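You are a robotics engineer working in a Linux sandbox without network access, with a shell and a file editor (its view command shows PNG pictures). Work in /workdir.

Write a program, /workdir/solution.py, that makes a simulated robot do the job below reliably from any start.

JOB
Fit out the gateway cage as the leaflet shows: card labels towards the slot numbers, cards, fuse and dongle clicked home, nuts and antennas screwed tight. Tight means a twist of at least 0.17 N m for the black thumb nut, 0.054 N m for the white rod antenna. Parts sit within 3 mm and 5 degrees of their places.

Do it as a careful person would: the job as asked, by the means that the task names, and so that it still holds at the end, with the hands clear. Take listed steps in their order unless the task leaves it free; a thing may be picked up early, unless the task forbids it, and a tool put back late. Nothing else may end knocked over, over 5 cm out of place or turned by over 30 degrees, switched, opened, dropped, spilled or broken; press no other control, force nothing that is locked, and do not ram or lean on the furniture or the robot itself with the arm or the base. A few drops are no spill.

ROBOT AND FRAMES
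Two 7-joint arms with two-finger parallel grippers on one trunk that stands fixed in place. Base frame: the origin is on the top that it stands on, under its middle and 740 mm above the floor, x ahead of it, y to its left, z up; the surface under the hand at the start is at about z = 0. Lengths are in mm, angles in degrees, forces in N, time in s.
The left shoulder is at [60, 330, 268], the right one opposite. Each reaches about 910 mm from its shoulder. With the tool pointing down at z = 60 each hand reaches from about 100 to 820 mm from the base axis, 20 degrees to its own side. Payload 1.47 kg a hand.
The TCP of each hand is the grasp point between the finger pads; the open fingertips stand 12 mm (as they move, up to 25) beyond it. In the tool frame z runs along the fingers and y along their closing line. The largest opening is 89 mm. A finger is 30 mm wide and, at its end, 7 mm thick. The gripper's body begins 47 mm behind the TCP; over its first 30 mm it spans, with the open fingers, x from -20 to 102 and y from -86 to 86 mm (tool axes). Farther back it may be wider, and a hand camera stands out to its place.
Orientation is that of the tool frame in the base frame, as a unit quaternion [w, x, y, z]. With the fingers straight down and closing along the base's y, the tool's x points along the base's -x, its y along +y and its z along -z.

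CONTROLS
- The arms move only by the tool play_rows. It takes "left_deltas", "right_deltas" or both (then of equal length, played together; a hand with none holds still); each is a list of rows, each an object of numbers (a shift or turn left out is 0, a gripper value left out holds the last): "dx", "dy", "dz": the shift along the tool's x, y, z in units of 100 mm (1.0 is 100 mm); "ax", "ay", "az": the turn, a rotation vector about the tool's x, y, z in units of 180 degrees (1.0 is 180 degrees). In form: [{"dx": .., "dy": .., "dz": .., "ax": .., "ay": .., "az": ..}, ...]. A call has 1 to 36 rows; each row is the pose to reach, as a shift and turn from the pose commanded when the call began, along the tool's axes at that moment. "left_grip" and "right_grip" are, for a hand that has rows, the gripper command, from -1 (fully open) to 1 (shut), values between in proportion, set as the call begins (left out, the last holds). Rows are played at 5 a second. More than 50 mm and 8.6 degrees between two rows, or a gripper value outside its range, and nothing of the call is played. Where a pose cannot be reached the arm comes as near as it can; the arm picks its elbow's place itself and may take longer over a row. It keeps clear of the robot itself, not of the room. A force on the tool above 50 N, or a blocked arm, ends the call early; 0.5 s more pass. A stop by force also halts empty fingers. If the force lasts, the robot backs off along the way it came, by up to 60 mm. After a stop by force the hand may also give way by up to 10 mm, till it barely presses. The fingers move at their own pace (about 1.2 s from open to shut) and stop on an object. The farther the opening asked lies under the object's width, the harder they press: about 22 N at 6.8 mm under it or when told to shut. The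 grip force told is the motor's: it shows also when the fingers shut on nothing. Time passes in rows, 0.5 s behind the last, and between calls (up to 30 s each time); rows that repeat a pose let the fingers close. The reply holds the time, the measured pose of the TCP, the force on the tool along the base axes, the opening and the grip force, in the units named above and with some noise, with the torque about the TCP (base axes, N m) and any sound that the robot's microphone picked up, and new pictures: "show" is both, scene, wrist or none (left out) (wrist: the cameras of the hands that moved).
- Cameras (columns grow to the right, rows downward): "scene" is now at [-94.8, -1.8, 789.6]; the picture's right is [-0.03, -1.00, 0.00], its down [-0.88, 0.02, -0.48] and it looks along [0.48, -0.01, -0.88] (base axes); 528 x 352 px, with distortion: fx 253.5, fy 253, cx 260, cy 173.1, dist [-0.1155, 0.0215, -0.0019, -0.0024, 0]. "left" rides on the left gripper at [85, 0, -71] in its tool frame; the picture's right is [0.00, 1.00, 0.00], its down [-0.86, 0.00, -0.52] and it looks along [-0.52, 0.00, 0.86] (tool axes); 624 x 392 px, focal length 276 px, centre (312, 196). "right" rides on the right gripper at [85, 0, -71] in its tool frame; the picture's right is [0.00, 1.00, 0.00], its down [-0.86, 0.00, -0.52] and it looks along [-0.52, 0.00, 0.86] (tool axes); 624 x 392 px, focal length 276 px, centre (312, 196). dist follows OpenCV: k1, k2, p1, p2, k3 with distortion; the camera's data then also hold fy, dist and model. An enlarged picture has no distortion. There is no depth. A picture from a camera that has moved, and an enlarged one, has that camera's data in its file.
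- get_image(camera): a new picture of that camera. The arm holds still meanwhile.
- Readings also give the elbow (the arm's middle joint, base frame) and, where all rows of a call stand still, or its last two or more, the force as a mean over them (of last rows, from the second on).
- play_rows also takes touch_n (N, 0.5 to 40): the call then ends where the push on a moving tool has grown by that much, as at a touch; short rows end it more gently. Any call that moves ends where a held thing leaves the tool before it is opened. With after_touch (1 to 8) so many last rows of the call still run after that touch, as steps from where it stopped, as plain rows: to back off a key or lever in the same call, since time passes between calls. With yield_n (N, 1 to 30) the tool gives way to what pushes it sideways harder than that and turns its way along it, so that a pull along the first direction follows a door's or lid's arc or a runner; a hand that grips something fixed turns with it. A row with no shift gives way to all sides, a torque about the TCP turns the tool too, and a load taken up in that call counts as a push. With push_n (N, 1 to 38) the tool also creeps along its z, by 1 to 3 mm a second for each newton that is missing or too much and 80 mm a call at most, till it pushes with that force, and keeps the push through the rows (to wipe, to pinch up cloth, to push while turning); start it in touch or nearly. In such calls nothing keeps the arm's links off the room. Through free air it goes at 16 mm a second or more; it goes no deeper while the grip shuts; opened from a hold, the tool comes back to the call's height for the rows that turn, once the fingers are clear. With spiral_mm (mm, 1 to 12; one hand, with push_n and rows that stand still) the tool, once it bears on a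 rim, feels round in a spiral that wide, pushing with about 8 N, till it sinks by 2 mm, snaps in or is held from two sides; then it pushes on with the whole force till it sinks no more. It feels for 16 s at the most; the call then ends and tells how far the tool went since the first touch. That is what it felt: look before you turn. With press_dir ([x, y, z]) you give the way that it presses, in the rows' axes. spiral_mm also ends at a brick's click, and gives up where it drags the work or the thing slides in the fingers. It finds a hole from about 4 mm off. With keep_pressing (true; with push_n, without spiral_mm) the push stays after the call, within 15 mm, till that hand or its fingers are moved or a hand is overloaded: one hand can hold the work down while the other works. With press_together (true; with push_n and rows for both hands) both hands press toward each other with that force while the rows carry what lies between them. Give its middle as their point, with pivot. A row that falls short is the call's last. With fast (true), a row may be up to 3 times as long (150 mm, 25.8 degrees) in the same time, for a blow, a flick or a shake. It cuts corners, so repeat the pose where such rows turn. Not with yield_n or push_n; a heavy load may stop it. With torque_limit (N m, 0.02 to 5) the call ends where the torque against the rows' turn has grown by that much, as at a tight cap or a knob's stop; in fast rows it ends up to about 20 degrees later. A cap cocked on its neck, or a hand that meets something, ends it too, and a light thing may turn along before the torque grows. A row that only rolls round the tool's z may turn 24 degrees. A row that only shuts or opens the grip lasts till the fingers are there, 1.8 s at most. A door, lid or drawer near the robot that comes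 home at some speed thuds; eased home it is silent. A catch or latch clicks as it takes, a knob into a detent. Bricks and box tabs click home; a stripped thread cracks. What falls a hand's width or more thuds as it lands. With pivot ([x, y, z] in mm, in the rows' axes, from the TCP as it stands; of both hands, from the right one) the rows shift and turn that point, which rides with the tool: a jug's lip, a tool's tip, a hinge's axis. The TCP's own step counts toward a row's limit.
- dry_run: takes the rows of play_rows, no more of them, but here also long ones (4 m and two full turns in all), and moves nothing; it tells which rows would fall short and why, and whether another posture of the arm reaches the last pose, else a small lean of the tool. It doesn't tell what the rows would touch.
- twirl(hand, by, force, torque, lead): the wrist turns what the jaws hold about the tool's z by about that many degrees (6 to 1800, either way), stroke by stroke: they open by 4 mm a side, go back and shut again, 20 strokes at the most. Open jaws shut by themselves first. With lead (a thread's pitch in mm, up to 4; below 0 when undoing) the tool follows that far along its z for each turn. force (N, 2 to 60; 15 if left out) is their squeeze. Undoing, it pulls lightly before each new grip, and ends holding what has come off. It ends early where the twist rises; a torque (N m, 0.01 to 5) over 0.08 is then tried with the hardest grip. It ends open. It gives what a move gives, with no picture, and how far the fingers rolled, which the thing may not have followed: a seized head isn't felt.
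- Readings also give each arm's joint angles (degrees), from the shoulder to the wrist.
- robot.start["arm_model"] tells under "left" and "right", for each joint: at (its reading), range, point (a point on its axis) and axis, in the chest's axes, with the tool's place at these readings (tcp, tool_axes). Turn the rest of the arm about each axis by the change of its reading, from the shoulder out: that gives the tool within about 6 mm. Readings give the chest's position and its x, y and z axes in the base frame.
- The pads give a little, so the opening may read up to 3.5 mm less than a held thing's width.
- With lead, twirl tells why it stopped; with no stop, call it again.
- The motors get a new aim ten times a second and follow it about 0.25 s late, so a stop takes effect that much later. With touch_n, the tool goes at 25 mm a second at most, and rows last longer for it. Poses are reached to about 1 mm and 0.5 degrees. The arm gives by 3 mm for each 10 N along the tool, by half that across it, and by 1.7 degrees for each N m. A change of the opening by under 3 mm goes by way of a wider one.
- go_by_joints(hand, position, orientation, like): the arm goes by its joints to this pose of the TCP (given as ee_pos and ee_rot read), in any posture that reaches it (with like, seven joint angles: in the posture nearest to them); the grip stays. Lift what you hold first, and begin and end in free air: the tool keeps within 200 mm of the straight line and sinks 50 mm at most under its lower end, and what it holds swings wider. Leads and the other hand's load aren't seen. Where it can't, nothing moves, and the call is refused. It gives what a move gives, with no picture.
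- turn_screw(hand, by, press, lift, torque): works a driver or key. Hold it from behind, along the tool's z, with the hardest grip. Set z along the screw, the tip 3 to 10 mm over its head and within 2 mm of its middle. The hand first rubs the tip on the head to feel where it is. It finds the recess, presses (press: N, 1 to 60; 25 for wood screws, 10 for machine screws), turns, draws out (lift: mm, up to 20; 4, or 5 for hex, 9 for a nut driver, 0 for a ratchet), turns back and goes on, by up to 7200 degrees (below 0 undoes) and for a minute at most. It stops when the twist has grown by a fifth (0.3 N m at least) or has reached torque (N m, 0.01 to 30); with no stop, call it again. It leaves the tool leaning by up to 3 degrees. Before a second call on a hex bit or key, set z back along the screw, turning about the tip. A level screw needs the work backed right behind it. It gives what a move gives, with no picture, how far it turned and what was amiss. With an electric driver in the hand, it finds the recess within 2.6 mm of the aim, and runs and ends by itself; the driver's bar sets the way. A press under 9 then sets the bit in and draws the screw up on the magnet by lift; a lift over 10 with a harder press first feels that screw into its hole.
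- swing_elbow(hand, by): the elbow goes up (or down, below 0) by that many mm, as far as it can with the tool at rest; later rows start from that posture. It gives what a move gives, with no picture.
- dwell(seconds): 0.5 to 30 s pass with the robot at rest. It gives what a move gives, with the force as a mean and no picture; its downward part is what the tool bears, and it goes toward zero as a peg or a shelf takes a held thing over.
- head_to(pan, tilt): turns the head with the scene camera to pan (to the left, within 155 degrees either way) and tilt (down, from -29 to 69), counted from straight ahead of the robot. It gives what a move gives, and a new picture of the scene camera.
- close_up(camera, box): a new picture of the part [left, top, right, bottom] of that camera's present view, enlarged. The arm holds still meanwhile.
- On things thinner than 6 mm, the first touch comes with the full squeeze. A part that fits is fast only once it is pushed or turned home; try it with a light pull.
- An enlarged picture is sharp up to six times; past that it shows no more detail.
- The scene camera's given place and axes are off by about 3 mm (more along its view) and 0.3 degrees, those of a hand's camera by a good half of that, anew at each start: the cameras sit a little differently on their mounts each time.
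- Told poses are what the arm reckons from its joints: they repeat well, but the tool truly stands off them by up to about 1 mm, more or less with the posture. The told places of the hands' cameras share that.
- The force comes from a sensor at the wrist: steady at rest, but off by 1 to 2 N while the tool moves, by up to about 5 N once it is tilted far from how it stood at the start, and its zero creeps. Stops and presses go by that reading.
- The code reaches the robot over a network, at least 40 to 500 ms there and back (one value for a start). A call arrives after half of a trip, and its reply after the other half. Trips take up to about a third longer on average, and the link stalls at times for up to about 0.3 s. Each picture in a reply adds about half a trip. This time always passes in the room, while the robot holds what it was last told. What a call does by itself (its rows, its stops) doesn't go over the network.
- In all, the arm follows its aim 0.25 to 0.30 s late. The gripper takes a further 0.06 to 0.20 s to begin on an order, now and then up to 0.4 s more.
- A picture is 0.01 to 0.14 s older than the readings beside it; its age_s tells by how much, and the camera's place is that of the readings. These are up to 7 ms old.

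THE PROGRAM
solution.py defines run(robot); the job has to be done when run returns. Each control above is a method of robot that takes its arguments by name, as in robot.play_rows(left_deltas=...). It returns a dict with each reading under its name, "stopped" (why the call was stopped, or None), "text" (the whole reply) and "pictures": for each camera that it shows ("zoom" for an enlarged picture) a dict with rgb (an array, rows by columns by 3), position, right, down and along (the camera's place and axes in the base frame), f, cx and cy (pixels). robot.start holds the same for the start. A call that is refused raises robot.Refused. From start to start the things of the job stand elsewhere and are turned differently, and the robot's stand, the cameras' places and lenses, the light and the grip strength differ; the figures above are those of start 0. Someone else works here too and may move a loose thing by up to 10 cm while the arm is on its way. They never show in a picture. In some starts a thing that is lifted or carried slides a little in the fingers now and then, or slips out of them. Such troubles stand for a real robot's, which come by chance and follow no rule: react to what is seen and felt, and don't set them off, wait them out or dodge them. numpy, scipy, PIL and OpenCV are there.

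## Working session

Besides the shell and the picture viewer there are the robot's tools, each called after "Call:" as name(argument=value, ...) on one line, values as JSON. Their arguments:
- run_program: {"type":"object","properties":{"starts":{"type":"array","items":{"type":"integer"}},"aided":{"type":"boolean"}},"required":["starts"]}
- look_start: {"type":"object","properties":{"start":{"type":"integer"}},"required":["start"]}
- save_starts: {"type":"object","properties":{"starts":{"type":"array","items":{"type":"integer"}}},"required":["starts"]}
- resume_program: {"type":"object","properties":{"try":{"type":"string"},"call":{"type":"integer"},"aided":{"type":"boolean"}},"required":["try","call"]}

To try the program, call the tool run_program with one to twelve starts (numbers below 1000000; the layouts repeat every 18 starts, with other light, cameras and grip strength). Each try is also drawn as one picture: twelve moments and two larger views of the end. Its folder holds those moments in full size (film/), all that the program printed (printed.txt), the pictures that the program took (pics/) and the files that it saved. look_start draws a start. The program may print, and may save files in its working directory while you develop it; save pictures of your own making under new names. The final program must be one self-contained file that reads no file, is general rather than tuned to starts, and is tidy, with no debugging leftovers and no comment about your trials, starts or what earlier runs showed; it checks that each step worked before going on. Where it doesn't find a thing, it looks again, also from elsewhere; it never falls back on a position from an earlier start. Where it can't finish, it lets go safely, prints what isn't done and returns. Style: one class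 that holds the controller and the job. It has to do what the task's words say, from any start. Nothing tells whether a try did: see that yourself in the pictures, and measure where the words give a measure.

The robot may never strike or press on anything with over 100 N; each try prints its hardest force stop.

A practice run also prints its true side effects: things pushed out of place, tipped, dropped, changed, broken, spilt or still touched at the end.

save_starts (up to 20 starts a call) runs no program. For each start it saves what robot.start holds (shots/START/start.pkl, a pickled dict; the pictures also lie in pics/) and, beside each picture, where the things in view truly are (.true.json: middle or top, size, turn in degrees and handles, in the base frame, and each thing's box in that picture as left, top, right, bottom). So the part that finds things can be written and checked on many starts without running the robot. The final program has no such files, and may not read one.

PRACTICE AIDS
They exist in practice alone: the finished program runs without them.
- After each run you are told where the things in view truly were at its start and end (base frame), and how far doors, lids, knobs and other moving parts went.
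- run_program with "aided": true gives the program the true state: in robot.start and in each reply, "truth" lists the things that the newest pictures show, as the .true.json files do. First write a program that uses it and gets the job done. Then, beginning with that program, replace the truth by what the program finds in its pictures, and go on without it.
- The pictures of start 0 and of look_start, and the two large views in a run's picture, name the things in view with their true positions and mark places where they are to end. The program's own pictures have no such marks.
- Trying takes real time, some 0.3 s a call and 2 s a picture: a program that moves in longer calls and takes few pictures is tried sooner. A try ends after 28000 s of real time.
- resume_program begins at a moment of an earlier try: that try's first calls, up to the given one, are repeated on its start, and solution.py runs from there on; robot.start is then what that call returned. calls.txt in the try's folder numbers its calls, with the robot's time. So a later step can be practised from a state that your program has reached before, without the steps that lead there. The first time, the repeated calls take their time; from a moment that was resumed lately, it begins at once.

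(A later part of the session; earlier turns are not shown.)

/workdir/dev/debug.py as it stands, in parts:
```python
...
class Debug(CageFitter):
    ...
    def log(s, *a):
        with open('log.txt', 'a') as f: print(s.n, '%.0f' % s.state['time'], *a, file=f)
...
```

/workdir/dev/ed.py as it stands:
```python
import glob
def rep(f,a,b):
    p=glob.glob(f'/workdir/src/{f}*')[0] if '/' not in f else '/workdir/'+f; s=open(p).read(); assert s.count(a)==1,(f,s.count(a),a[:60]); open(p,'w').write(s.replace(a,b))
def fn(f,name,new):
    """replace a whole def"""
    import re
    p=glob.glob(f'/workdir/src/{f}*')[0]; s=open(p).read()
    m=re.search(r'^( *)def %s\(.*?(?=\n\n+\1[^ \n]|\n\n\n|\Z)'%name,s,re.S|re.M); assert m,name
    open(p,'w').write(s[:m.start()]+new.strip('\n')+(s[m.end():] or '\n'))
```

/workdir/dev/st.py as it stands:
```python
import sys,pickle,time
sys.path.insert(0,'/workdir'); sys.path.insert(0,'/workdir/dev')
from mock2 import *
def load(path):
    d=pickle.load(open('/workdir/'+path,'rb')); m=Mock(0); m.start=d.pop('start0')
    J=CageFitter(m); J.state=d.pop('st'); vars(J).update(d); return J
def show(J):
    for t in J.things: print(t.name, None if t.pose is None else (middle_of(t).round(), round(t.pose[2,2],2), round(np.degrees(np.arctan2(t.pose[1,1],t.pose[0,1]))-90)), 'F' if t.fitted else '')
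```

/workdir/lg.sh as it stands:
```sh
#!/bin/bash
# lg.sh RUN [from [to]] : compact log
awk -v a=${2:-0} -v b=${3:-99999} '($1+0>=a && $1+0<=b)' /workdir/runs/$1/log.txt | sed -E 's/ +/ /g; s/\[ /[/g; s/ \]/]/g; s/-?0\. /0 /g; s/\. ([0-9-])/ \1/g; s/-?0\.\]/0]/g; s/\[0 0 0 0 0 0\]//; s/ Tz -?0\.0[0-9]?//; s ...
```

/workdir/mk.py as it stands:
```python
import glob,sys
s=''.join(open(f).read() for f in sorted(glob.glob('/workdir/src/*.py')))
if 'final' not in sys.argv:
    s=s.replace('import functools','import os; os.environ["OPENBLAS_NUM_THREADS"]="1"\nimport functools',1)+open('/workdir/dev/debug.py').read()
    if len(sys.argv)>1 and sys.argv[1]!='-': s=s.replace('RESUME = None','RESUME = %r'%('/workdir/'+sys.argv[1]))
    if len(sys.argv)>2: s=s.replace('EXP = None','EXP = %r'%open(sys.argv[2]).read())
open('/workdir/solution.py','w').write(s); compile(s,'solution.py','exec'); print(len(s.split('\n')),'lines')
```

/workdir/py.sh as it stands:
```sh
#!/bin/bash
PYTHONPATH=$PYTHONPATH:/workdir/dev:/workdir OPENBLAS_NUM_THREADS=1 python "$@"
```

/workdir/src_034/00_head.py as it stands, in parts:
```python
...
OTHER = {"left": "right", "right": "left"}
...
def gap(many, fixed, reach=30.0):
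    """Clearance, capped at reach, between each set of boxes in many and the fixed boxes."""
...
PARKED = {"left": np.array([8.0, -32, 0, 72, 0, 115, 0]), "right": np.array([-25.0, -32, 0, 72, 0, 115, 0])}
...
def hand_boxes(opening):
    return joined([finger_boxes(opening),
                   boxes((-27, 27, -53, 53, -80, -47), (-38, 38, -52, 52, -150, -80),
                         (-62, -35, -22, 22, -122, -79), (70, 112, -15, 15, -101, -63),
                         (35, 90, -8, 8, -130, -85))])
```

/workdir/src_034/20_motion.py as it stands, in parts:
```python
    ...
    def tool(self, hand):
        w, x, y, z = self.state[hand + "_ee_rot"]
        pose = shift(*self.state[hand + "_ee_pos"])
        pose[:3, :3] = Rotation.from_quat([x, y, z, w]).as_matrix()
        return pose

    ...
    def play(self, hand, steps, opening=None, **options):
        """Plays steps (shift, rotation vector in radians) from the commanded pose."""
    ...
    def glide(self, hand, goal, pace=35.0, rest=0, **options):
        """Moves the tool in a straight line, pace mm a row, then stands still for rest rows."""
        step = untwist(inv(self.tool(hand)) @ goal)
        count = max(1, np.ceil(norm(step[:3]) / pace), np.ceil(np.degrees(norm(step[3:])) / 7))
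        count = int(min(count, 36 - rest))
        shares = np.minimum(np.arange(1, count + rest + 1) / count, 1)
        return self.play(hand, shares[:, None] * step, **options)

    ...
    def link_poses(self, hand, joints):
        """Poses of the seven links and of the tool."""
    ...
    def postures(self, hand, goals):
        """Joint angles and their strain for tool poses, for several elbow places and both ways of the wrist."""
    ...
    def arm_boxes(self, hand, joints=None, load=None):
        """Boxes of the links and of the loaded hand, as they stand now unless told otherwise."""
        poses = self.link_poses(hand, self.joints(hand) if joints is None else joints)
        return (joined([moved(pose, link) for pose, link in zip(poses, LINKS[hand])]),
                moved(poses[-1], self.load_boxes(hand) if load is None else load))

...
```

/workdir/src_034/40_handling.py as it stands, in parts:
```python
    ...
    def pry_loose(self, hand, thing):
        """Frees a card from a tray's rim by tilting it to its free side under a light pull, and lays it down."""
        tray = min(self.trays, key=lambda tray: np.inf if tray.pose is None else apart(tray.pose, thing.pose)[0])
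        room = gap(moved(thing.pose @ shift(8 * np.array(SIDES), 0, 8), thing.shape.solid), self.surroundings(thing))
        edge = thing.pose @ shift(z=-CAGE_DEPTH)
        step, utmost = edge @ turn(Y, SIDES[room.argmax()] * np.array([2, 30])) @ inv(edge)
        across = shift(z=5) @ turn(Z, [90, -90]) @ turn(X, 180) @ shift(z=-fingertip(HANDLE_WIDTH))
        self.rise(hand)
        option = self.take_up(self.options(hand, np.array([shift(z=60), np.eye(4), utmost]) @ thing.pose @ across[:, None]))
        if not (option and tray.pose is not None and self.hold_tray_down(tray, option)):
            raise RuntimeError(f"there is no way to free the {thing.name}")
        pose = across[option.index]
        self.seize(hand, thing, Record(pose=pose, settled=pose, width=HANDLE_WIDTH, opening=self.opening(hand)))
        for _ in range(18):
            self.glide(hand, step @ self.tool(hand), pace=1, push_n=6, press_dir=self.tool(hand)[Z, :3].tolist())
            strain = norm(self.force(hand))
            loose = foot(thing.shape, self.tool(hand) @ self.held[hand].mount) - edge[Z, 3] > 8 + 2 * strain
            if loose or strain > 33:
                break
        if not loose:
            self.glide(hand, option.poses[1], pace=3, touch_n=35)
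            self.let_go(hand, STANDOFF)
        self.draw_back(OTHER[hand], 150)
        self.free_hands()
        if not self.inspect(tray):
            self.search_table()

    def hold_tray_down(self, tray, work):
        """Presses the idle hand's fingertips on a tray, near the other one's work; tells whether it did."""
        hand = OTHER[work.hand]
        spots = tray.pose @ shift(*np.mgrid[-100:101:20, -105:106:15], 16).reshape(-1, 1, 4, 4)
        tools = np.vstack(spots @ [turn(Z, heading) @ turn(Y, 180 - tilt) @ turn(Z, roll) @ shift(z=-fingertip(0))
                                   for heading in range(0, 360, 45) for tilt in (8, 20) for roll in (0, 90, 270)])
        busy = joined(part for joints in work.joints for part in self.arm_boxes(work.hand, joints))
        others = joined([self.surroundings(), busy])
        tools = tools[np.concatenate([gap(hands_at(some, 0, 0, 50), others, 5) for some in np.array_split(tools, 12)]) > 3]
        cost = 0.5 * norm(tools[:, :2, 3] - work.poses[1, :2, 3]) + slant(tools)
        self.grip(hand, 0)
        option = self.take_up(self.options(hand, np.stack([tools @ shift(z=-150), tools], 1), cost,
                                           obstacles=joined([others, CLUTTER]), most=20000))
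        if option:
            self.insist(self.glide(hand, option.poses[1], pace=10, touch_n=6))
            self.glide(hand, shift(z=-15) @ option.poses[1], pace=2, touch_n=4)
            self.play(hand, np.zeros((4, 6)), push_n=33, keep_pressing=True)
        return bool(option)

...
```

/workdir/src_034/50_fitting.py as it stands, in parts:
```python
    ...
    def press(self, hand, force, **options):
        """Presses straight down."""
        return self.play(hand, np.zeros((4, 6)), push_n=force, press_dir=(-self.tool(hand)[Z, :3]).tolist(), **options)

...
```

```bash
cd /workdir; W=165 ./lg.sh 034_start65 912 985 | grep -v REFUSED | grep -v "  {g0"; W=150 ./lg.sh 034_start65 160 167
```

```text
912 1900 . go_b r [65 -12 5 139 8 92 121.]  @ [102.1 -111.7 182.8] F [-1.1 -0.2 -0.7] w 31.6 0.1
914 1901 JUDGE fuse 1 merit 0.79 score 0.86 n 108 at [29.3 -222 17.2] up 1.00 fc 0 moved [-0.5 -2 -1.4 -2 1.3 0]
914 1901 PICK fuse 160 right cost 98 w 14 28 [2.7 0.7 18.2] [0.5 0.1 -0.9] [75.2 14.5 -20 157.4 -152.3 -40.4 -0.2]
916 1915 . go_b r [65 -14 2 131 -29 62 96.]  @ [299.2 14.2 252.6] F [-1.8 0.2 -0.7] w 27.7 0.2
917 1918 . go_b r [35 -18 -49 132 -122 -24 49.]  @ [529 -301.7 317.] F [-1.2 0.3 0] w 27.7 0.1
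918 1920 . go_b r [79 -10 -20 152 -166 -64 23.]  @ [52.6 -209.2 160.2] F [-0.9 -0.3 0.4] w 27.7 0.0
919 1925 r [-46.2 -0.1 78 0.1 0 0.3] {touch_n: 8} @ [53.5 -209 70.1] F [-0.8 -0.3 -0.2] w 27.7 0.0
921 1926 JUDGE fuse 2 merit 0.84 score 0.89 n 170 at [29.7 -221.9 17.7] up 1.00 fc 0 moved [-0.4 -0.2 0.5 -0.3 0.1 0]
921 1926 JUDGE fuse 1 merit 0.85 score 0.99 n 61 at [29.8 -222 17.7] up 1.00 fc 0 moved [-0.2 0.1 -0.1 -0.1 0.3 0]
922 1928 r [0.4 -0.3 8.1 -0.4 -0.4 -0.2] {touch_n: 8} @ [49.7 -211.3 63.1] F [-0.6 -0.7 0.2] w 27.7 0.1
923 1930 r [0 0.2 26.7 -0.3 0.1 -0.1] {touch_n: 5} @ [42.7 -215.2 49.1] F [-0.4 -0.3 0.1] w 27.7 0.1 | ["right hand out of reach, approached as far as the arm can: r
924 1932 r [0 0 -35 0 0 0]  @ [58.7 -206.9 79.9] F [-1.1 -0.2 -0.2] w 27.7 0.1
924 1932 SAY the fingers didnt get round the fuse
925 1934 r [36.8 0.3 -64.1 0 0 0]  @ [58.9 -206.8 153.3] F [-0.5 -0.5 -0.2] w 27.7 0.0
925 1934 DUMP cpu 149
925 1934 PART fuse
926 1937 . go_b r [46 -15 -20 137 -124 -38 33.]  @ [313.5 -4.5 284.4] F [-0.6 0.1 1.6] w 27.7 0.0
927 1940 . go_b r [60 -12 -2 137 -46 45 79.]  @ [378.5 7.8 236.2] F [-1.5 0.4 -0.2] w 27.7 0.0
928 1942 . go_b r [67 -11 3 139 8 91 122.]  @ [101.9 -110.2 181.4] F [-1 -0.7 -0.9] w 27.7 0.0
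930 1943 JUDGE fuse 1 merit 0.73 score 0.80 n 108 at [29.5 -222 17.4] up 1.00 fc 0 moved [0.4 0.1 -0.3 0.4 -0.4 0]
930 1943 PICK fuse 200 right cost 101 w 14 28 [2.7 0.7 18.2] [0.5 0.1 -0.9] [38.6 14.9 20 156 -164 -37.6 -164.6]
932 1959 . go_b r [63 -12 -2 137 -36 54 42.]  @ [339.4 -12.4 210.9] F [-1.8 -0.2 -0.5] w 27.7 0.1
934 1962 . go_b r [60 -8 -4 133 -75 20 -20]  @ [377.8 112.4 282.7] F [-1.2 0.1 0.3] w 27.7 0.1
935 1964 . go_b r [54 -4 -4 128 -116 -15 -80]  @ [290.7 137.1 264.4] F [-0.4 0.1 1.9] w 27.7 0.1
936 1967 . go_b r [78 -10 -19 152 -166 -64 -157.]  @ [53 -209.4 160.2] F [-0.6 -0.5 0.6] w 27.7 0.1
937 1971 r [46 0 77.9 -0.5 -0.1 -0.2] {touch_n: 8} @ [53.5 -208.8 69.8] F [-0.5 -0.5 0.3] w 27.7 0.0
939 1973 JUDGE fuse 2 merit 0.80 score 0.83 n 218 at [30.3 -221.8 18.6] up 1.00 fc 0 moved [-0.8 0.1 1.2 0.3 -0.2 0]
939 1973 JUDGE fuse 1 merit 0.86 score 0.94 n 110 at [30.1 -222.1 18.4] up 1.00 fc 0 moved [0.3 0.2 -0.1 -0.3 0 0]
940 1974 r [-0.1 0.4 7.1 0.5 -0.3 0] {touch_n: 8} @ [50.7 -210.2 64.2] F [-0.7 -0.2 0.4] w 27.7 0.1
941 1977 r [-0.3 0.5 27.6 0.2 -0.2 0.3] {touch_n: 5} @ [43.1 -216.1 49.2] F [-0.8 -0.2 0.5] w 27.7 0.1 | ["right hand out of reach, approached as far as the arm can:
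942 1979 r [0 0 -35 0 0 0]  @ [58.8 -206.7 79.5] F [-0.7 -0.4 0.3] w 27.7 0.0
942 1979 SAY the fingers didnt get round the fuse
943 1980 r [-37.9 0.2 -64 0 0 0]  @ [59.1 -207.5 153.4] F [-0.8 -0.9 0.2] w 27.7 0.0
943 1980 DUMP cpu 162
943 1980 PART fuse
944 1983 . go_b r [63 -15 -3 124 -106 -2 -161.]  @ [267.6 181.9 433.3] F [0 0.7 2.] w 27.7 0.1
945 1987 . go_b r [74 -16 2 148 7 83 -134.]  @ [82 -133.2 145.4] F [-1.2 -0.2 -0.4] w 27.7 0.1 Tz 0.1
948 1992 . go_b r [39 -14 1 138 11 93 -142.]  @ [202 -151.8 201.6] F [-0.6 -0.6 0] w 27.7 0.1
949 1994 . go_b r [7 -6 -2 150 18 96 -149.]  @ [171.8 -242.8 153.] F [0.5 -0.5 1.9] w 27.7 0.1
951 1996 JUDGE fuse 2 merit 0.77 score 0.81 n 210 at [29.1 -223.1 16.] up 1.00 fc 0 moved [1.2 0.7 -2.5 -0.1 -0.1 0]
951 1996 PICK fuse 415 right cost 142 w 14 28 [4 -1.1 14.2] [-0.5 0.1 -0.9] [134.2 16.1 20 155.5 153.5 -40.2 1.1]
956 2021 . go_b r [27 -15 -4 122 -18 77 -107.]  @ [442.1 -243.8 295.3] F [-1.4 -0.5 -0.6] w 27.7 0.1
957 2024 . go_b r [42 -11 -9 137 -79 18 -39.]  @ [508.3 -50.8 278.6] F [-1.2 -0.1 -0.3] w 27.7 0.0
958 2026 . go_b r [56 -24 -22 117 -143 -57 18.]  @ [262.3 -30 422.9] F [0.2 0.1 2.2] w 27.7 0.1
959 2029 . go_b r [86 -7 -17 150 -168 -65 18.]  @ [42.4 -210.1 160.1] F [-0.6 -0.2 0] w 27.7 0.0
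960 2033 r [-41.5 -0.8 71.6 0.1 -0.1 -0.2] {touch_n: 8} @ [42.2 -211.3 77.1] F [-0.7 -0.4 0.4] w 27.7 0.0
962 2034 JUDGE fuse 3 merit 0.72 score 0.75 n 263 at [29.3 -222.9 16.1] up 1.00 fc 0 moved [-0.4 -0.2 0.2 0 0.5 0]
962 2034 JUDGE fuse 1 merit 0.85 score 0.99 n 65 at [29.7 -221.7 16.5] up 1.00 fc 0 moved [-0.6 -0.9 0.3 0.3 -0.2 0]
963 2036 r [-0.7 1.1 6.7 0.1 -0.2 0.5] {touch_n: 8} @ [39.8 -211.9 71.4] F [-0.8 -0.2 0.3] w 27.7 0.1
964 2040 r [0.5 0 27.6 0.1 0.4 0] {touch_n: 5} @ [29.2 -222.4 48.] F [-0.9 -0.5 0] w 27.7 0.1
965 2041 r [-0.7 0.2 -0.1 0 -0.1 -0.2]  @ [29.2 -222.4 48.] F [-0.8 -0.3 0.1] w 27.7 0.0
966 2043 r  {g1.0} @ [29.3 -222.3 46.9] F [-0.8 -0.3 0.1] w 13.7 27.6
967 2045 r [5.1 0 -8.6 0 0 0] {touch_n: 6} @ [29.4 -222.3 57.1] F [-0.7 -0.5 -0.3] w 13.7 28.0
968 2048 r [15.2 -0.1 -25.8 0 0 0] {touch_n: 20} @ [28.9 -222 86.9] F [-0.9 -0.6 -0.2] w 13.7 27.9
969 2049 r [43.3 -0.5 -73.6 0 0 0]  @ [29.4 -222.4 116.3] F [-1.1 -0.5 -0.2] w 13.7 27.6 | row 4 (right hand): the arm was blocked (arm near the robots body) [stops 
969 2049 SAY a move was stopped: stopped in row 4 (right hand): the arm was blocked (arm near the robots body); the commanded pose is now the measured one
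970 2050 r [28.2 -0.2 -48.3 0 0 0]  @ [29.2 -223.1 119.1] F [-0.5 -0.4 0] w 13.7 27.6 | row 2 (right hand): the arm was blocked (arm near the robots body) [stops so 
970 2050 SAY a move was stopped: stopped in row 2 (right hand): the arm was blocked (arm near the robots body); the commanded pose is now the measured one
971 2051 r [26.8 -0.2 -45.9 0 0 0]  @ [29.2 -223.3 119.] F [-0.8 -0.2 -0.1] w 13.7 28.2 | row 1 (right hand): the arm was blocked (arm near the robots body) [stops s
971 2051 SAY a move was stopped: stopped in row 1 (right hand): the arm was blocked (arm near the robots body); the commanded pose is now the measured one
972 2055 r [-31.1 0.2 53.3 0 0 0] {touch_n: 5} @ [29.2 -222.9 57.6] F [-0.6 -0.4 0.2] w 13.7 27.6 | [stops so far: 3]
973 2057 r [-12.6 -0.2 22 0 0 0] {touch_n: 3} @ [29.1 -223.2 46.8] F [-1 -0.1 0.5] w 13.7 28.1 | row 9 (right hand): TOUCH [stops so far: 3]
975 2061 r [0 0 -35 0 0 0]  @ [42.3 -211 76.9] F [-0.9 -0.5 -0.5] w 21.6 0.1 | [stops so far: 3]
976 2063 r [38.9 -0.3 -66.6 0 0 0]  @ [42.1 -211.6 154.3] F [-0.8 -0.3 -0.1] w 21.6 0.1 | [stops so far: 3]
976 2063 DUMP cpu 183
976 2063 PART fuse
977 2066 . go_b r [53 -19 -27 136 -108 2 26.]  @ [488.2 -45.5 335.8] F [-1.3 0.4 0.8] w 21.6 0.1 | [stops so far: 3]
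978 2068 . go_b r [-14 -17 12 99 -32 57 59.]  @ [567.3 -416.1 581.1] F [-1.8 -0.1 -1.5] w 21.6 0.0 Tz 0.2 | [stops so far: 3]
979 2070 . go_b r [-12 20 0 95 -31 63 91.]  @ [615.6 -552.3 237.1] F [-1.3 -0.5 -0.9] w 21.6 0.0 Tz 0.12 | [stops so far: 3]
981 2072 . go_b r [-15 3 -4 111 -18 70 108.]  @ [486.8 -541 247.4] F [-1.3 -0.2 -0.3] w 21.6 0.1 | [stops so far: 3]
983 2074 . go_b r [-29 -13 -1 127 -15 75 126.]  @ [351.3 -563.3 246.9] F [-0.6 -0.6 0.3] w 21.6 0.1 | [stops so far: 3]
985 2077 . go_b r [-52 -26 0 138 -13 79 132.]  @ [202.3 -593.7 247.1] F [-0.7 -0.4 0.6] w 21.6 0.1 | [stops so far: 3]
160 300 l [-1.3 -0.1 58.8 0 0 0] {touch_n: 7} @ [169.5 31.3 107.3] F [0.3 -0.2 0.4] w 30.0 27.1 | row 15 (left hand): TOUCH 
160 300 OFF [0.8 0.4 0.6 -0.1 0.1 0.2]
161 302 l  {push_n: 6} @ [169.6 31.3 107.2] F [-0.3 2.4 5.2] w 30.0 28.0
161 302 OFF [0.7 0.4 0.5 -0.1 0.1 0.2]
162 304 l  {push_n: 1} @ [169.6 31.4 107.4] F [-0.3 -0.4 -0.7] w 30.0 27.6
162 304 OFF [0.7 0.3 0.7 -0.1 0.1 0.2]
163 306 l  {g0.14} @ [169.5 31.5 107.3] F [0.2 0.2 -0.2] w 38.4 0.0
164 307 l [0 0 -25 0 0 0]  @ [168.8 32 132.4] F [0.3 -0.3 0.2] w 38.4 0.0
165 308 l [0.4 0.1 -16.6 0 0 0]  @ [169.3 31.8 148.9] F [0.5 -0.3 -0.2] w 38.4 0.0
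167 310 JUDGE fan 1 merit 0.60 score 0.75 n 331 at [168 30.7 52.] up 1.00 fc 0 moved [2 1 -1.9 1.3 0.5 0.3]
167 310 SAY the fan doesnt sit in its place
167 310 DUMP cpu 82
167 310 PART fan
```

```bash
cd /workdir; grep -h "out of reach" runs/03[24]*/log.txt runs/029*/log.txt | sed -E 's/ +/ /g' | cut -c1-420 | head; grep -c "out of reach\|blocked" runs/03[24]*/log.txt | grep -v ":0"; W=165 ./lg.sh 034_start65 1030 1130 | grep -A14 "PICK fuse" | grep -v "  {g0\|JUDGE"
```

```text
990 1938 . play r [-0.8 0.4 26.8 0.1 0.1 -0.1] {'touch_n': 5} @ [ 39.6 -216.4 44.9] F [ 0.8 -0.1 -0.9] w 27.6 0.1 Tz -0.04 | ["right hand out of reach, approached as far as the arm can: row 9 (row 9: the arm would meet the robot's body; short by 4.0 mm and 0.0 degrees)"]
1050 2075 . play l [-42. 0.8 -72.3 0. 0. -0. ] {} @ [ 71.8 -179.6 161.3] F [-0.5 -0.1 -0.1] w 14.0 28.2 Tz -0.03 | ['left hand out of reach, approached as far as the arm can: row 6 (row 6: the arm would meet the other arm; short by 5.0 mm and 0.0 degrees)']
365 654 . play l [-22.1 1.2 -81.6 0. 0. -0. ] {} @ [ 109.4 -173.3 130.8] F [ 0.7 0. -0.4] w 2.5 24.8 Tz -0.04 | ['left hand out of reach, approached as far as the arm can: row 4 (row 4: the arm would meet the other arm; short by 9.0 mm and 0.0 degrees)']
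923 1930 . play r [-0. 0.2 26.7 -0.3 0.1 -0.1] {'touch_n': 5} @ [ 42.7 -215.2 49.1] F [-0.4 -0.3 0.1] w 27.7 0.1 Tz -0.03 | ["right hand out of reach, approached as far as the arm can: row 7 (row 7: the arm would meet the robot's body; short by 5.0 mm and 0.0 degrees)"]
941 1977 . play r [-0.3 0.5 27.6 0.2 -0.2 0.3] {'touch_n': 5} @ [ 43.1 -216.1 49.2] F [-0.8 -0.2 0.5] w 27.7 0.1 Tz 0.0 | ["right hand out of reach, approached as far as the arm can: row 8 (row 8: the arm would meet the robot's body; short by 5.0 mm and 0.0 degrees)"]
1144 2383 . play l [ -0.2 -0.6 -81.3 -0. 0. -0. ] {} @ [ 245.5 -320.2 160.7] F [-0.1 -0.3 0.2] w 9.2 28.4 Tz 0.03 | ['left hand out of reach, approached as far as the arm can: row 6 (row 6: the arm would meet the other arm; short by 15.0 mm and 0.0 degrees)', 'stops so far: 3']
1147 2386 . play l [ 0.1 -0.1 -15.1 -0. -0. -0. ] {} @ [ 245.6 -320.1 160.5] F [-0.2 -0.3 0.1] w 9.2 28.4 Tz 0.03 | ['left hand out of reach, approached as far as the arm can: row 1 (row 1: the arm would meet the other arm; short by 8.0 mm and 0.0 degrees)', 'stops so far: 3']
runs/032_start47/log.txt:2
runs/034_start65/log.txt:11
1077 2250 PICK fuse 209 right cost 96 w 14 28 [8.4 4.9 22.2] [0.4 0.2 -0.9] [49.2 15 20 154 -167.7 -39.9 -165.1]
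1078 2263 . go_b l [35 10 1 65 18 108 -71.]  @ [396.6 -13.1 474.5] F [0.3 -0.5 0.5] w 31.6 0.1 | [stops so far: 3]
1079 2265 . go_b l [9 -32 0 72 -1 115 -60]  @ [280 299.8 665.5] F [-0.8 -1.8 -0.2] w 31.6 0.1 Tz 0.13 | [stops so far: 3]
1081 2266 REFUSED go_by_joints [-5 -27 4 89 -36 77 -86.] it found no way there; nothing moved
1082 2269 . go_b r [-15 -29 2 80 -18 96 -73.]  @ [346.8 -470.2 671.3] F [-1.8 0 -0.8] w 27.7 0.0 Tz 0.16 | [stops so far: 3]
1083 2270 . go_b r [-5 -27 4 88 -36 77 -86.]  @ [438.4 -459.7 688.8] F [-2.2 0 -0.8] w 27.7 0.1 Tz 0.26 | [stops so far: 3]
1084 2273 . go_b r [20 -16 14 121 -104 2 -123.]  @ [484.6 37.9 464.4] F [-1.9 0.3 0.3] w 27.7 0.0 Tz -0.1 | [stops so far: 3]
1085 2275 . go_b r [42 -8 24 150 -164 -66 -168.]  @ [43.3 -209.9 159.7] F [-0.9 -0.2 0.4] w 27.7 0.0 | [stops so far: 3]
1086 2280 r [43.6 0.5 73.6 0 -0.2 0.2] {touch_n: 8} @ [44.1 -210.2 74.7] F [-0.8 -0.3 -0.1] w 27.7 0.0 | [stops so far: 3]
1089 2283 r [0.7 -0.9 8.2 0.1 0.5 0] {touch_n: 8} @ [41 -211.7 68.1] F [-1 -0.2 0.4] w 27.7 0.1 | [stops so far: 3]
1090 2286 r [0.1 0.2 27.8 -0.1 0 0] {touch_n: 5} @ [30.7 -220.7 42.9] F [-1.1 -0.4 -0.1] w 27.7 0.0 | [stops so far: 3]
1091 2287 r [-0.7 0.7 -0.9 0.1 0 0.1]  @ [31.8 -221.2 44.2] F [-1 -0.6 0] w 27.7 0.0 | [stops so far: 3]
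```

```bash
cd /workdir; grep "PICK fuse" runs/032_start47/log.txt | sed -E 's/ +/ /g'; grep -E "^(35[0-9]|113[0-9]) .*PICK" runs/034_start65/log.txt | sed -E 's/ +/ /g'; cat > /tmp/a.py <<'E'
from st import *
import re
np.set_printoptions(precision=0,suppress=True,linewidth=200)
J=load('runs/034_start65/state0925.pkl')
def picks(run):
    out={}
    for l in open(f'runs/{run}/log.txt'):
        if ' PICK ' in l and 'cost' in l: out[int(l.split()[0])]=('left' if ' left ' in l else 'right',np.array(l.rsplit('[',1)[1].strip(']\n').split(),float))
    return out
def case(tag,run,n,pos,w):
    P=picks(run); h,q=P[max(k for k in P if k<n)]
    T=J.link_poses(h,q)[-1]; T[:3,3]=pos
    Q,s=J.postures(h,T); q=Q[abs(Q-q).sum(-1).argmin()]
    links,hand=J.arm_boxes(h,q,hand_boxes(w)); other=J.arm_boxes(OTHER[h],PARKED[OTHER[h]])[0]
    g=lambda a,b:round(gap(a[None],b,100)[0])
    print(tag,n,q,'hand-col',g(hand,J.room[9:]),'hand-mast',g(hand,J.room[6:9]),'links-mast',g(links,J.room[6:9]),'hand-own',g(hand,links[:3]),'wrist-own',g(links[7:],links[:3]),'hand-other',g(hand,other),'links-other',g(links,other))
case('bad','034_start65',923,(42.7,-215.2,49.1),28);case('bad','034_start65',941,(43.1,-216.1,49.2),28)
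case('ok ','034_start65',964,(29.2,-222.4,48),28);case('bad','034_start65',969,(29.2,-223,119),14)
case('ok ','034_start65',1090,(30.7,-220.7,42.9),28);case('ok ','034_start65',1090,(30.7,-220.7,160),14)
case('bad','032_start47',990,(39.6,-216.4,44.9),28);case('bad','032_start47',1050,(71.8,-179.6,161.3),14)
case('bad','034_start65',365,(109.4,-173.3,130.8),3);case('bad','034_start65',1144,(245.5,-320.2,160.7),9)
E
./py.sh /tmp/a.py
```

```text
981 1910 PICK fuse 160 right cost 97 w 14 28 [ 0. -2.8 18.2] [ 0. -0.5 -0.9] [ 39.6 15.1 20. 155.8 -164.5 -37.7 -164.4]
1002 1964 PICK fuse 160 right cost 97 w 14 28 [ 0. -2.8 18.2] [ 0. -0.5 -0.9] [ 76.3 14.1 -20. 157.4 -152.8 -40.2 0. ]
1036 2040 PICK fuse 253 left cost 69 w 14 28 [ 1.1 0.6 20.8] [ 0.4 0.2 -0.9] [ 81.9 22. 0. 125.7 56.8 33.6 63.2]
351 620 PICK black card of slot 4 65 left cost 94 w 2.4 16.4 [ 7. -44.3 1.2] [-1. -0.3 -0. ] [ 67.1 20.7 15. 128.6 17. 23.1 111.3]
1131 2353 PICK dongle 80 left cost 23 w 9 23 [ 0. 8. 27.] [ 0. -0. -1.] [ 64.8 53. 15. 68.1 -13.9 60. -98.9]
bad 923 [  75.   13.  -20.  157. -155.  -42.    2.] hand-col 8 hand-mast 82 links-mast 66 hand-own 19 wrist-own 56 hand-other 100 links-other 100
bad 941 [  38.   13.   20.  156. -164.  -40. -165.] hand-col 7 hand-mast 83 links-mast 76 hand-own 22 wrist-own 44 hand-other 100 links-other 100
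ok  964 [132.  11.  20. 158. 155. -41.  -3.] hand-col -10 hand-mast 100 links-mast 67 hand-own 27 wrist-own 49 hand-other 100 links-other 100
bad 969 [127.  -6.  20. 157. 164. -55. -20.] hand-col -5 hand-mast 100 links-mast 85 hand-own 17 wrist-own 47 hand-other 100 links-other 100
ok  1090 [  49.   15.   20.  154. -168.  -40. -165.] hand-col 14 hand-mast 72 links-mast 28 hand-own 31 wrist-own 50 hand-other 100 links-other 100
ok  1090 [  49.  -10.   20.  153. -163.  -66. -167.] hand-col 18 hand-mast 75 links-mast 33 hand-own -3 wrist-own 49 hand-other 100 links-other 100
bad 990 [  39.   14.   20.  155. -164.  -39. -164.] hand-col 8 hand-mast 80 links-mast 72 hand-own 26 wrist-own 44 hand-other 100 links-other 100
bad 1050 [ 80.   7.   0. 125.  42.  45.  80.] hand-col 49 hand-mast 78 links-mast 21 hand-own 100 wrist-own 100 hand-other -7 links-other 35
bad 365 [ 66.   9.  15. 127.  16.  37. 114.] hand-col 56 hand-mast 79 links-mast 19 hand-own 100 wrist-own 100 hand-other 1 links-other 27
bad 1144 [  66.   47.   15.   61.  -12.   73. -100.] hand-col 20 hand-mast 100 links-mast 49 hand-own 100 wrist-own 100 hand-other 5 links-other 44
```

```bash
cd /workdir; cat > /tmp/e.py <<'E'
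from ed import *
rep('40','''            self.glide(hand, step @ self.tool(hand), pace=1, push_n=6, press_dir=self.tool(hand)[Z, :3].tolist())
''','''            reply = self.glide(hand, step @ self.tool(hand), pace=1, push_n=6, press_dir=self.tool(hand)[Z, :3].tolist())
''')
rep('40','if loose or strain > 33:','if loose or strain > 33 or reply["stopped"]:')
rep('40','self.play(hand, np.zeros((4, 6)), push_n=33, keep_pressing=True)','self.press(hand, 29, keep_pressing=True)')
E
./py.sh /tmp/e.py; python mk.py; sed -n 1,130p src/00_head.py; W=130 ./lg.sh 034_start63 425 460 | grep "push_n" | cut -c1-130
```

```text
2070 lines
"""Fits out the gateway cage: fan, filter, seven cards, lock bar, nuts, fuse, dongle, antennas.

Every thing has a model of boxes and cylinders. The models are fitted to the edges in the hand
cameras' pictures, and the same models keep hands and arms clear of the room and of each other.
Poses are 4 x 4 matrices in the base frame (mm); angles are in degrees.
"""
import functools
import itertools
from types import SimpleNamespace as Record

import cv2
import numpy as np
from scipy.sparse.csgraph import dijkstra
from scipy.spatial import cKDTree
from scipy.spatial.transform import Rotation

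X, Y, Z = 0, 1, 2
HANDS = ("left", "right")
OTHER = {"left": "right", "right": "left"}


# ---------------------------------------------------------------- geometry

def shift(x=0.0, y=0.0, z=0.0):
    x, y, z = np.broadcast_arrays(x, y, z)
    pose = np.tile(np.eye(4), x.shape + (1, 1))
    pose[..., :3, 3] = np.stack([x, y, z], -1)
    return pose


def turn(axis, degrees):
    angle = np.radians(degrees)
    i, j = (axis + 1) % 3, (axis + 2) % 3
    pose = np.tile(np.eye(4), np.shape(angle) + (1, 1))
    pose[..., i, i] = pose[..., j, j] = np.cos(angle)
    pose[..., j, i] = np.sin(angle)
    pose[..., i, j] = -np.sin(angle)
    return pose


def twist(step):
    """The pose of a shift and a rotation vector (radians)."""
    step = np.asarray(step, float)
    pose = shift(*np.moveaxis(step[..., :3], -1, 0))
    pose[..., :3, :3] = Rotation.from_rotvec(step[..., 3:]).as_matrix()
    return pose


def untwist(pose):
    return np.concatenate([pose[..., :3, 3], Rotation.from_matrix(pose[..., :3, :3]).as_rotvec()], -1)


def inv(pose):
    return np.linalg.inv(pose)


def norm(vectors):
    return np.linalg.norm(vectors, axis=-1)


def unit(vectors):
    return vectors / np.maximum(norm(vectors), 1e-9)[..., None]


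def dot(a, b):
    return np.einsum("...i,...i->...", a, b)


def rotated(pose, vectors):
    return vectors @ np.swapaxes(pose[..., :3, :3], -1, -2)


def placed(pose, points):
    return rotated(pose, points) + pose[..., None, :3, 3]


def apart(a, b):
    """Distance and angle between two poses."""
    step = untwist(inv(a) @ b)
    return norm(step[..., :3]), np.degrees(norm(step[..., 3:]))


def boxes(*spans):
    """Boxes from (x0, x1, y0, y1, z0, z1); each is 3 x 5: three axes, centre, half size."""
    spans = np.array(spans, float).reshape(-1, 3, 2)
    out = np.zeros((len(spans), 3, 5))
    out[..., :3] = np.eye(3)
    out[..., 3] = spans.mean(-1)
    out[..., 4] = abs(spans[..., 1] - spans[..., 0]) / 2
    return out


def moved(pose, solid):
    out = pose[..., None, :3, :3] @ solid
    out[..., 3] += pose[..., None, :3, 3]
    out[..., 4] = solid[..., 4]
    return out


def grown(solid, margin):
    return solid + np.reshape(margin, (-1, 1)) * [0, 0, 0, 0, 1]


def joined(solids):
    return np.concatenate(list(solids) or [boxes()], -3)


def gap(many, fixed, reach=30.0):
    """Clearance, capped at reach, between each set of boxes in many and the fixed boxes."""
    fixed = np.broadcast_to(fixed, (len(many),) + fixed.shape[-3:])
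    wide_a, wide_b = (dot(abs(s[..., :3]), s[..., None, :, 4]) for s in (many, fixed))
    near = True
    for axis in (X, Y, Z):
        offset = abs(many[:, :, None, axis, 3] - fixed[:, None, :, axis, 3])
        near = near & (offset < wide_a[:, :, None, axis] + wide_b[:, None, :, axis] + reach)
    which, i, j = np.nonzero(near)
    a, b = many[which, i], fixed[which, j]
    relative = np.swapaxes(a[..., :3], 1, 2) @ np.concatenate([b[..., :3], b[..., 3:4] - a[..., 3:4]], -1)
    r, t, half_a, half_b = relative[..., :3], relative[..., 3], a[..., 4], b[..., 4]
    size, nxt, prv = abs(r), [1, 2, 0], [2, 0, 1]
    faces_a = abs(t) - half_a - dot(size, half_b[:, None])
    faces_b = abs((t[:, None] @ r)[:, 0]) - half_b - (half_a[:, None] @ size)[:, 0]
    edges = (abs(t[:, prv, None] * r[:, nxt] - t[:, nxt, None] * r[:, prv])
             - half_a[:, nxt, None] * size[:, prv] - half_a[:, prv, None] * size[:, nxt]
             - half_b[:, None, nxt] * size[..., prv] - half_b[:, None, prv] * size[..., nxt])
    edges = np.where(size < 0.999, edges / np.sqrt(np.maximum(1 - r * r, 1e-6)), -np.inf)
    out = np.full(len(many), float(reach))
    np.minimum.at(out, which, np.concatenate([faces_a, faces_b, edges.reshape(-1, 9)], 1).max(1))
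    return out

438 822 r  {push_n: 33, keep_pressing: True} @ [431.6 122.8 30.5] F [-13 -18.1 33.4] w 0.0 15.3 Tz -0.14
442 830 l [0 -3.4 0 -2 0 0] {push_n: 6} @ [491.9 258.4 103.4] F [3 2.8 -4.9] w 12.5 20.8 Tz 0.2
443 832 l [0 -3.4 0.1 -2 0 0] {push_n: 6} @ [490.1 259.2 103.7] F [6 -0.6 -6.8] w 12.5 20.9 Tz 0.22
444 834 l [0 -3.5 0.1 -2 0 0] {push_n: 6} @ [488.6 259.8 103.8] F [6.8 -3.1 -5.1] w 12.8 20.8 Tz 0.25
445 836 l [0 -3.5 0 -2 0 0] {push_n: 6} @ [486.7 261.4 103.7] F [8.3 -5.7 -6.3] w 13.3 20.8 Tz 0.22
446 838 l [0 -3.5 0 -2 0 0] {push_n: 6} @ [483 265.9 104.3] F [4.3 -3 -2.7] w 13.9 20.9 Tz 0.52
447 839 l [0 -3.5 0 -2 0 0] {push_n: 6} @ [481.5 266.7 104.3] F [7.1 -5.3 -5.2] w 13.9 21.3 Tz 0.39
448 841 l [0.1 -3.5 0 -2 0 0] {push_n: 6} @ [480 268 104.3] F [9.4 -7.4 -6.2] w 14.5 21.1 Tz 0.49
449 843 l [0 -3.5 -0.1 -2 0 0] {push_n: 6} @ [477.3 271.8 104.6] F [6.5 -5.2 -3.2] w 15.1 21.5 Tz 0.55
450 844 l [0.1 -3.6 -0.1 -2 0 0] {push_n: 6} @ [475.6 272.9 104.7] F [9.5 -7.7 -6.3] w 15.1 20.6 Tz 0.49
451 846 l [0.1 -3.6 -0.1 -2 0 0] {push_n: 6} @ [473.8 274.4 104.7] F [11.6 -11 -6.8] w 15.7 20.6 Tz 0.41
452 848 l [0 -3.6 -0.2 -2 0 0] {push_n: 6} @ [471.8 276.1 104.9] F [10.7 -11.6 -3.2] w 15.7 20.8 Tz 0.45
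453 850 l [0 -3.6 -0.2 -2 0 0] {push_n: 6} @ [467.6 279.9 105.7] F [6.2 -9.4 -4.2] w 15.1 21.0 Tz 0.45
454 852 l [0 -3.7 -0.2 -2 0 0] {push_n: 6} @ [462.3 285.3 106.3] F [0.7 -3.3 -2.7] w 14.5 20.6 Tz 0.34
455 853 l [0.1 -3.9 -0.1 -2 0 0] {push_n: 6} @ [460.8 289.8 111.8] F [-0.9 2.5 -2.1] w 13.6 20.8
```

```bash
cd /workdir && wc -l src/*.py && diff -r src src_034
```

```text
   191 src/00_head.py
    91 src/05_shapes.py
    62 src/06_things.py
   228 src/07_views.py
   231 src/08_search.py
   112 src/09_grasps.py
    47 src/10_class.py
   251 src/20_motion.py
   212 src/30_looking.py
   323 src/40_handling.py
   226 src/50_fitting.py
  1974 total
diff -r src/40_handling.py src_034/40_handling.py
204c204
<             reply = self.glide(hand, step @ self.tool(hand), pace=1, push_n=6, press_dir=self.tool(hand)[Z, :3].tolist())
---
>             self.glide(hand, step @ self.tool(hand), pace=1, push_n=6, press_dir=self.tool(hand)[Z, :3].tolist())
207c207
<             if loose or strain > 33 or reply["stopped"]:
---
>             if loose or strain > 33:
233c233
<             self.press(hand, 29, keep_pressing=True)
---
>             self.play(hand, np.zeros((4, 6)), push_n=33, keep_pressing=True)
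```

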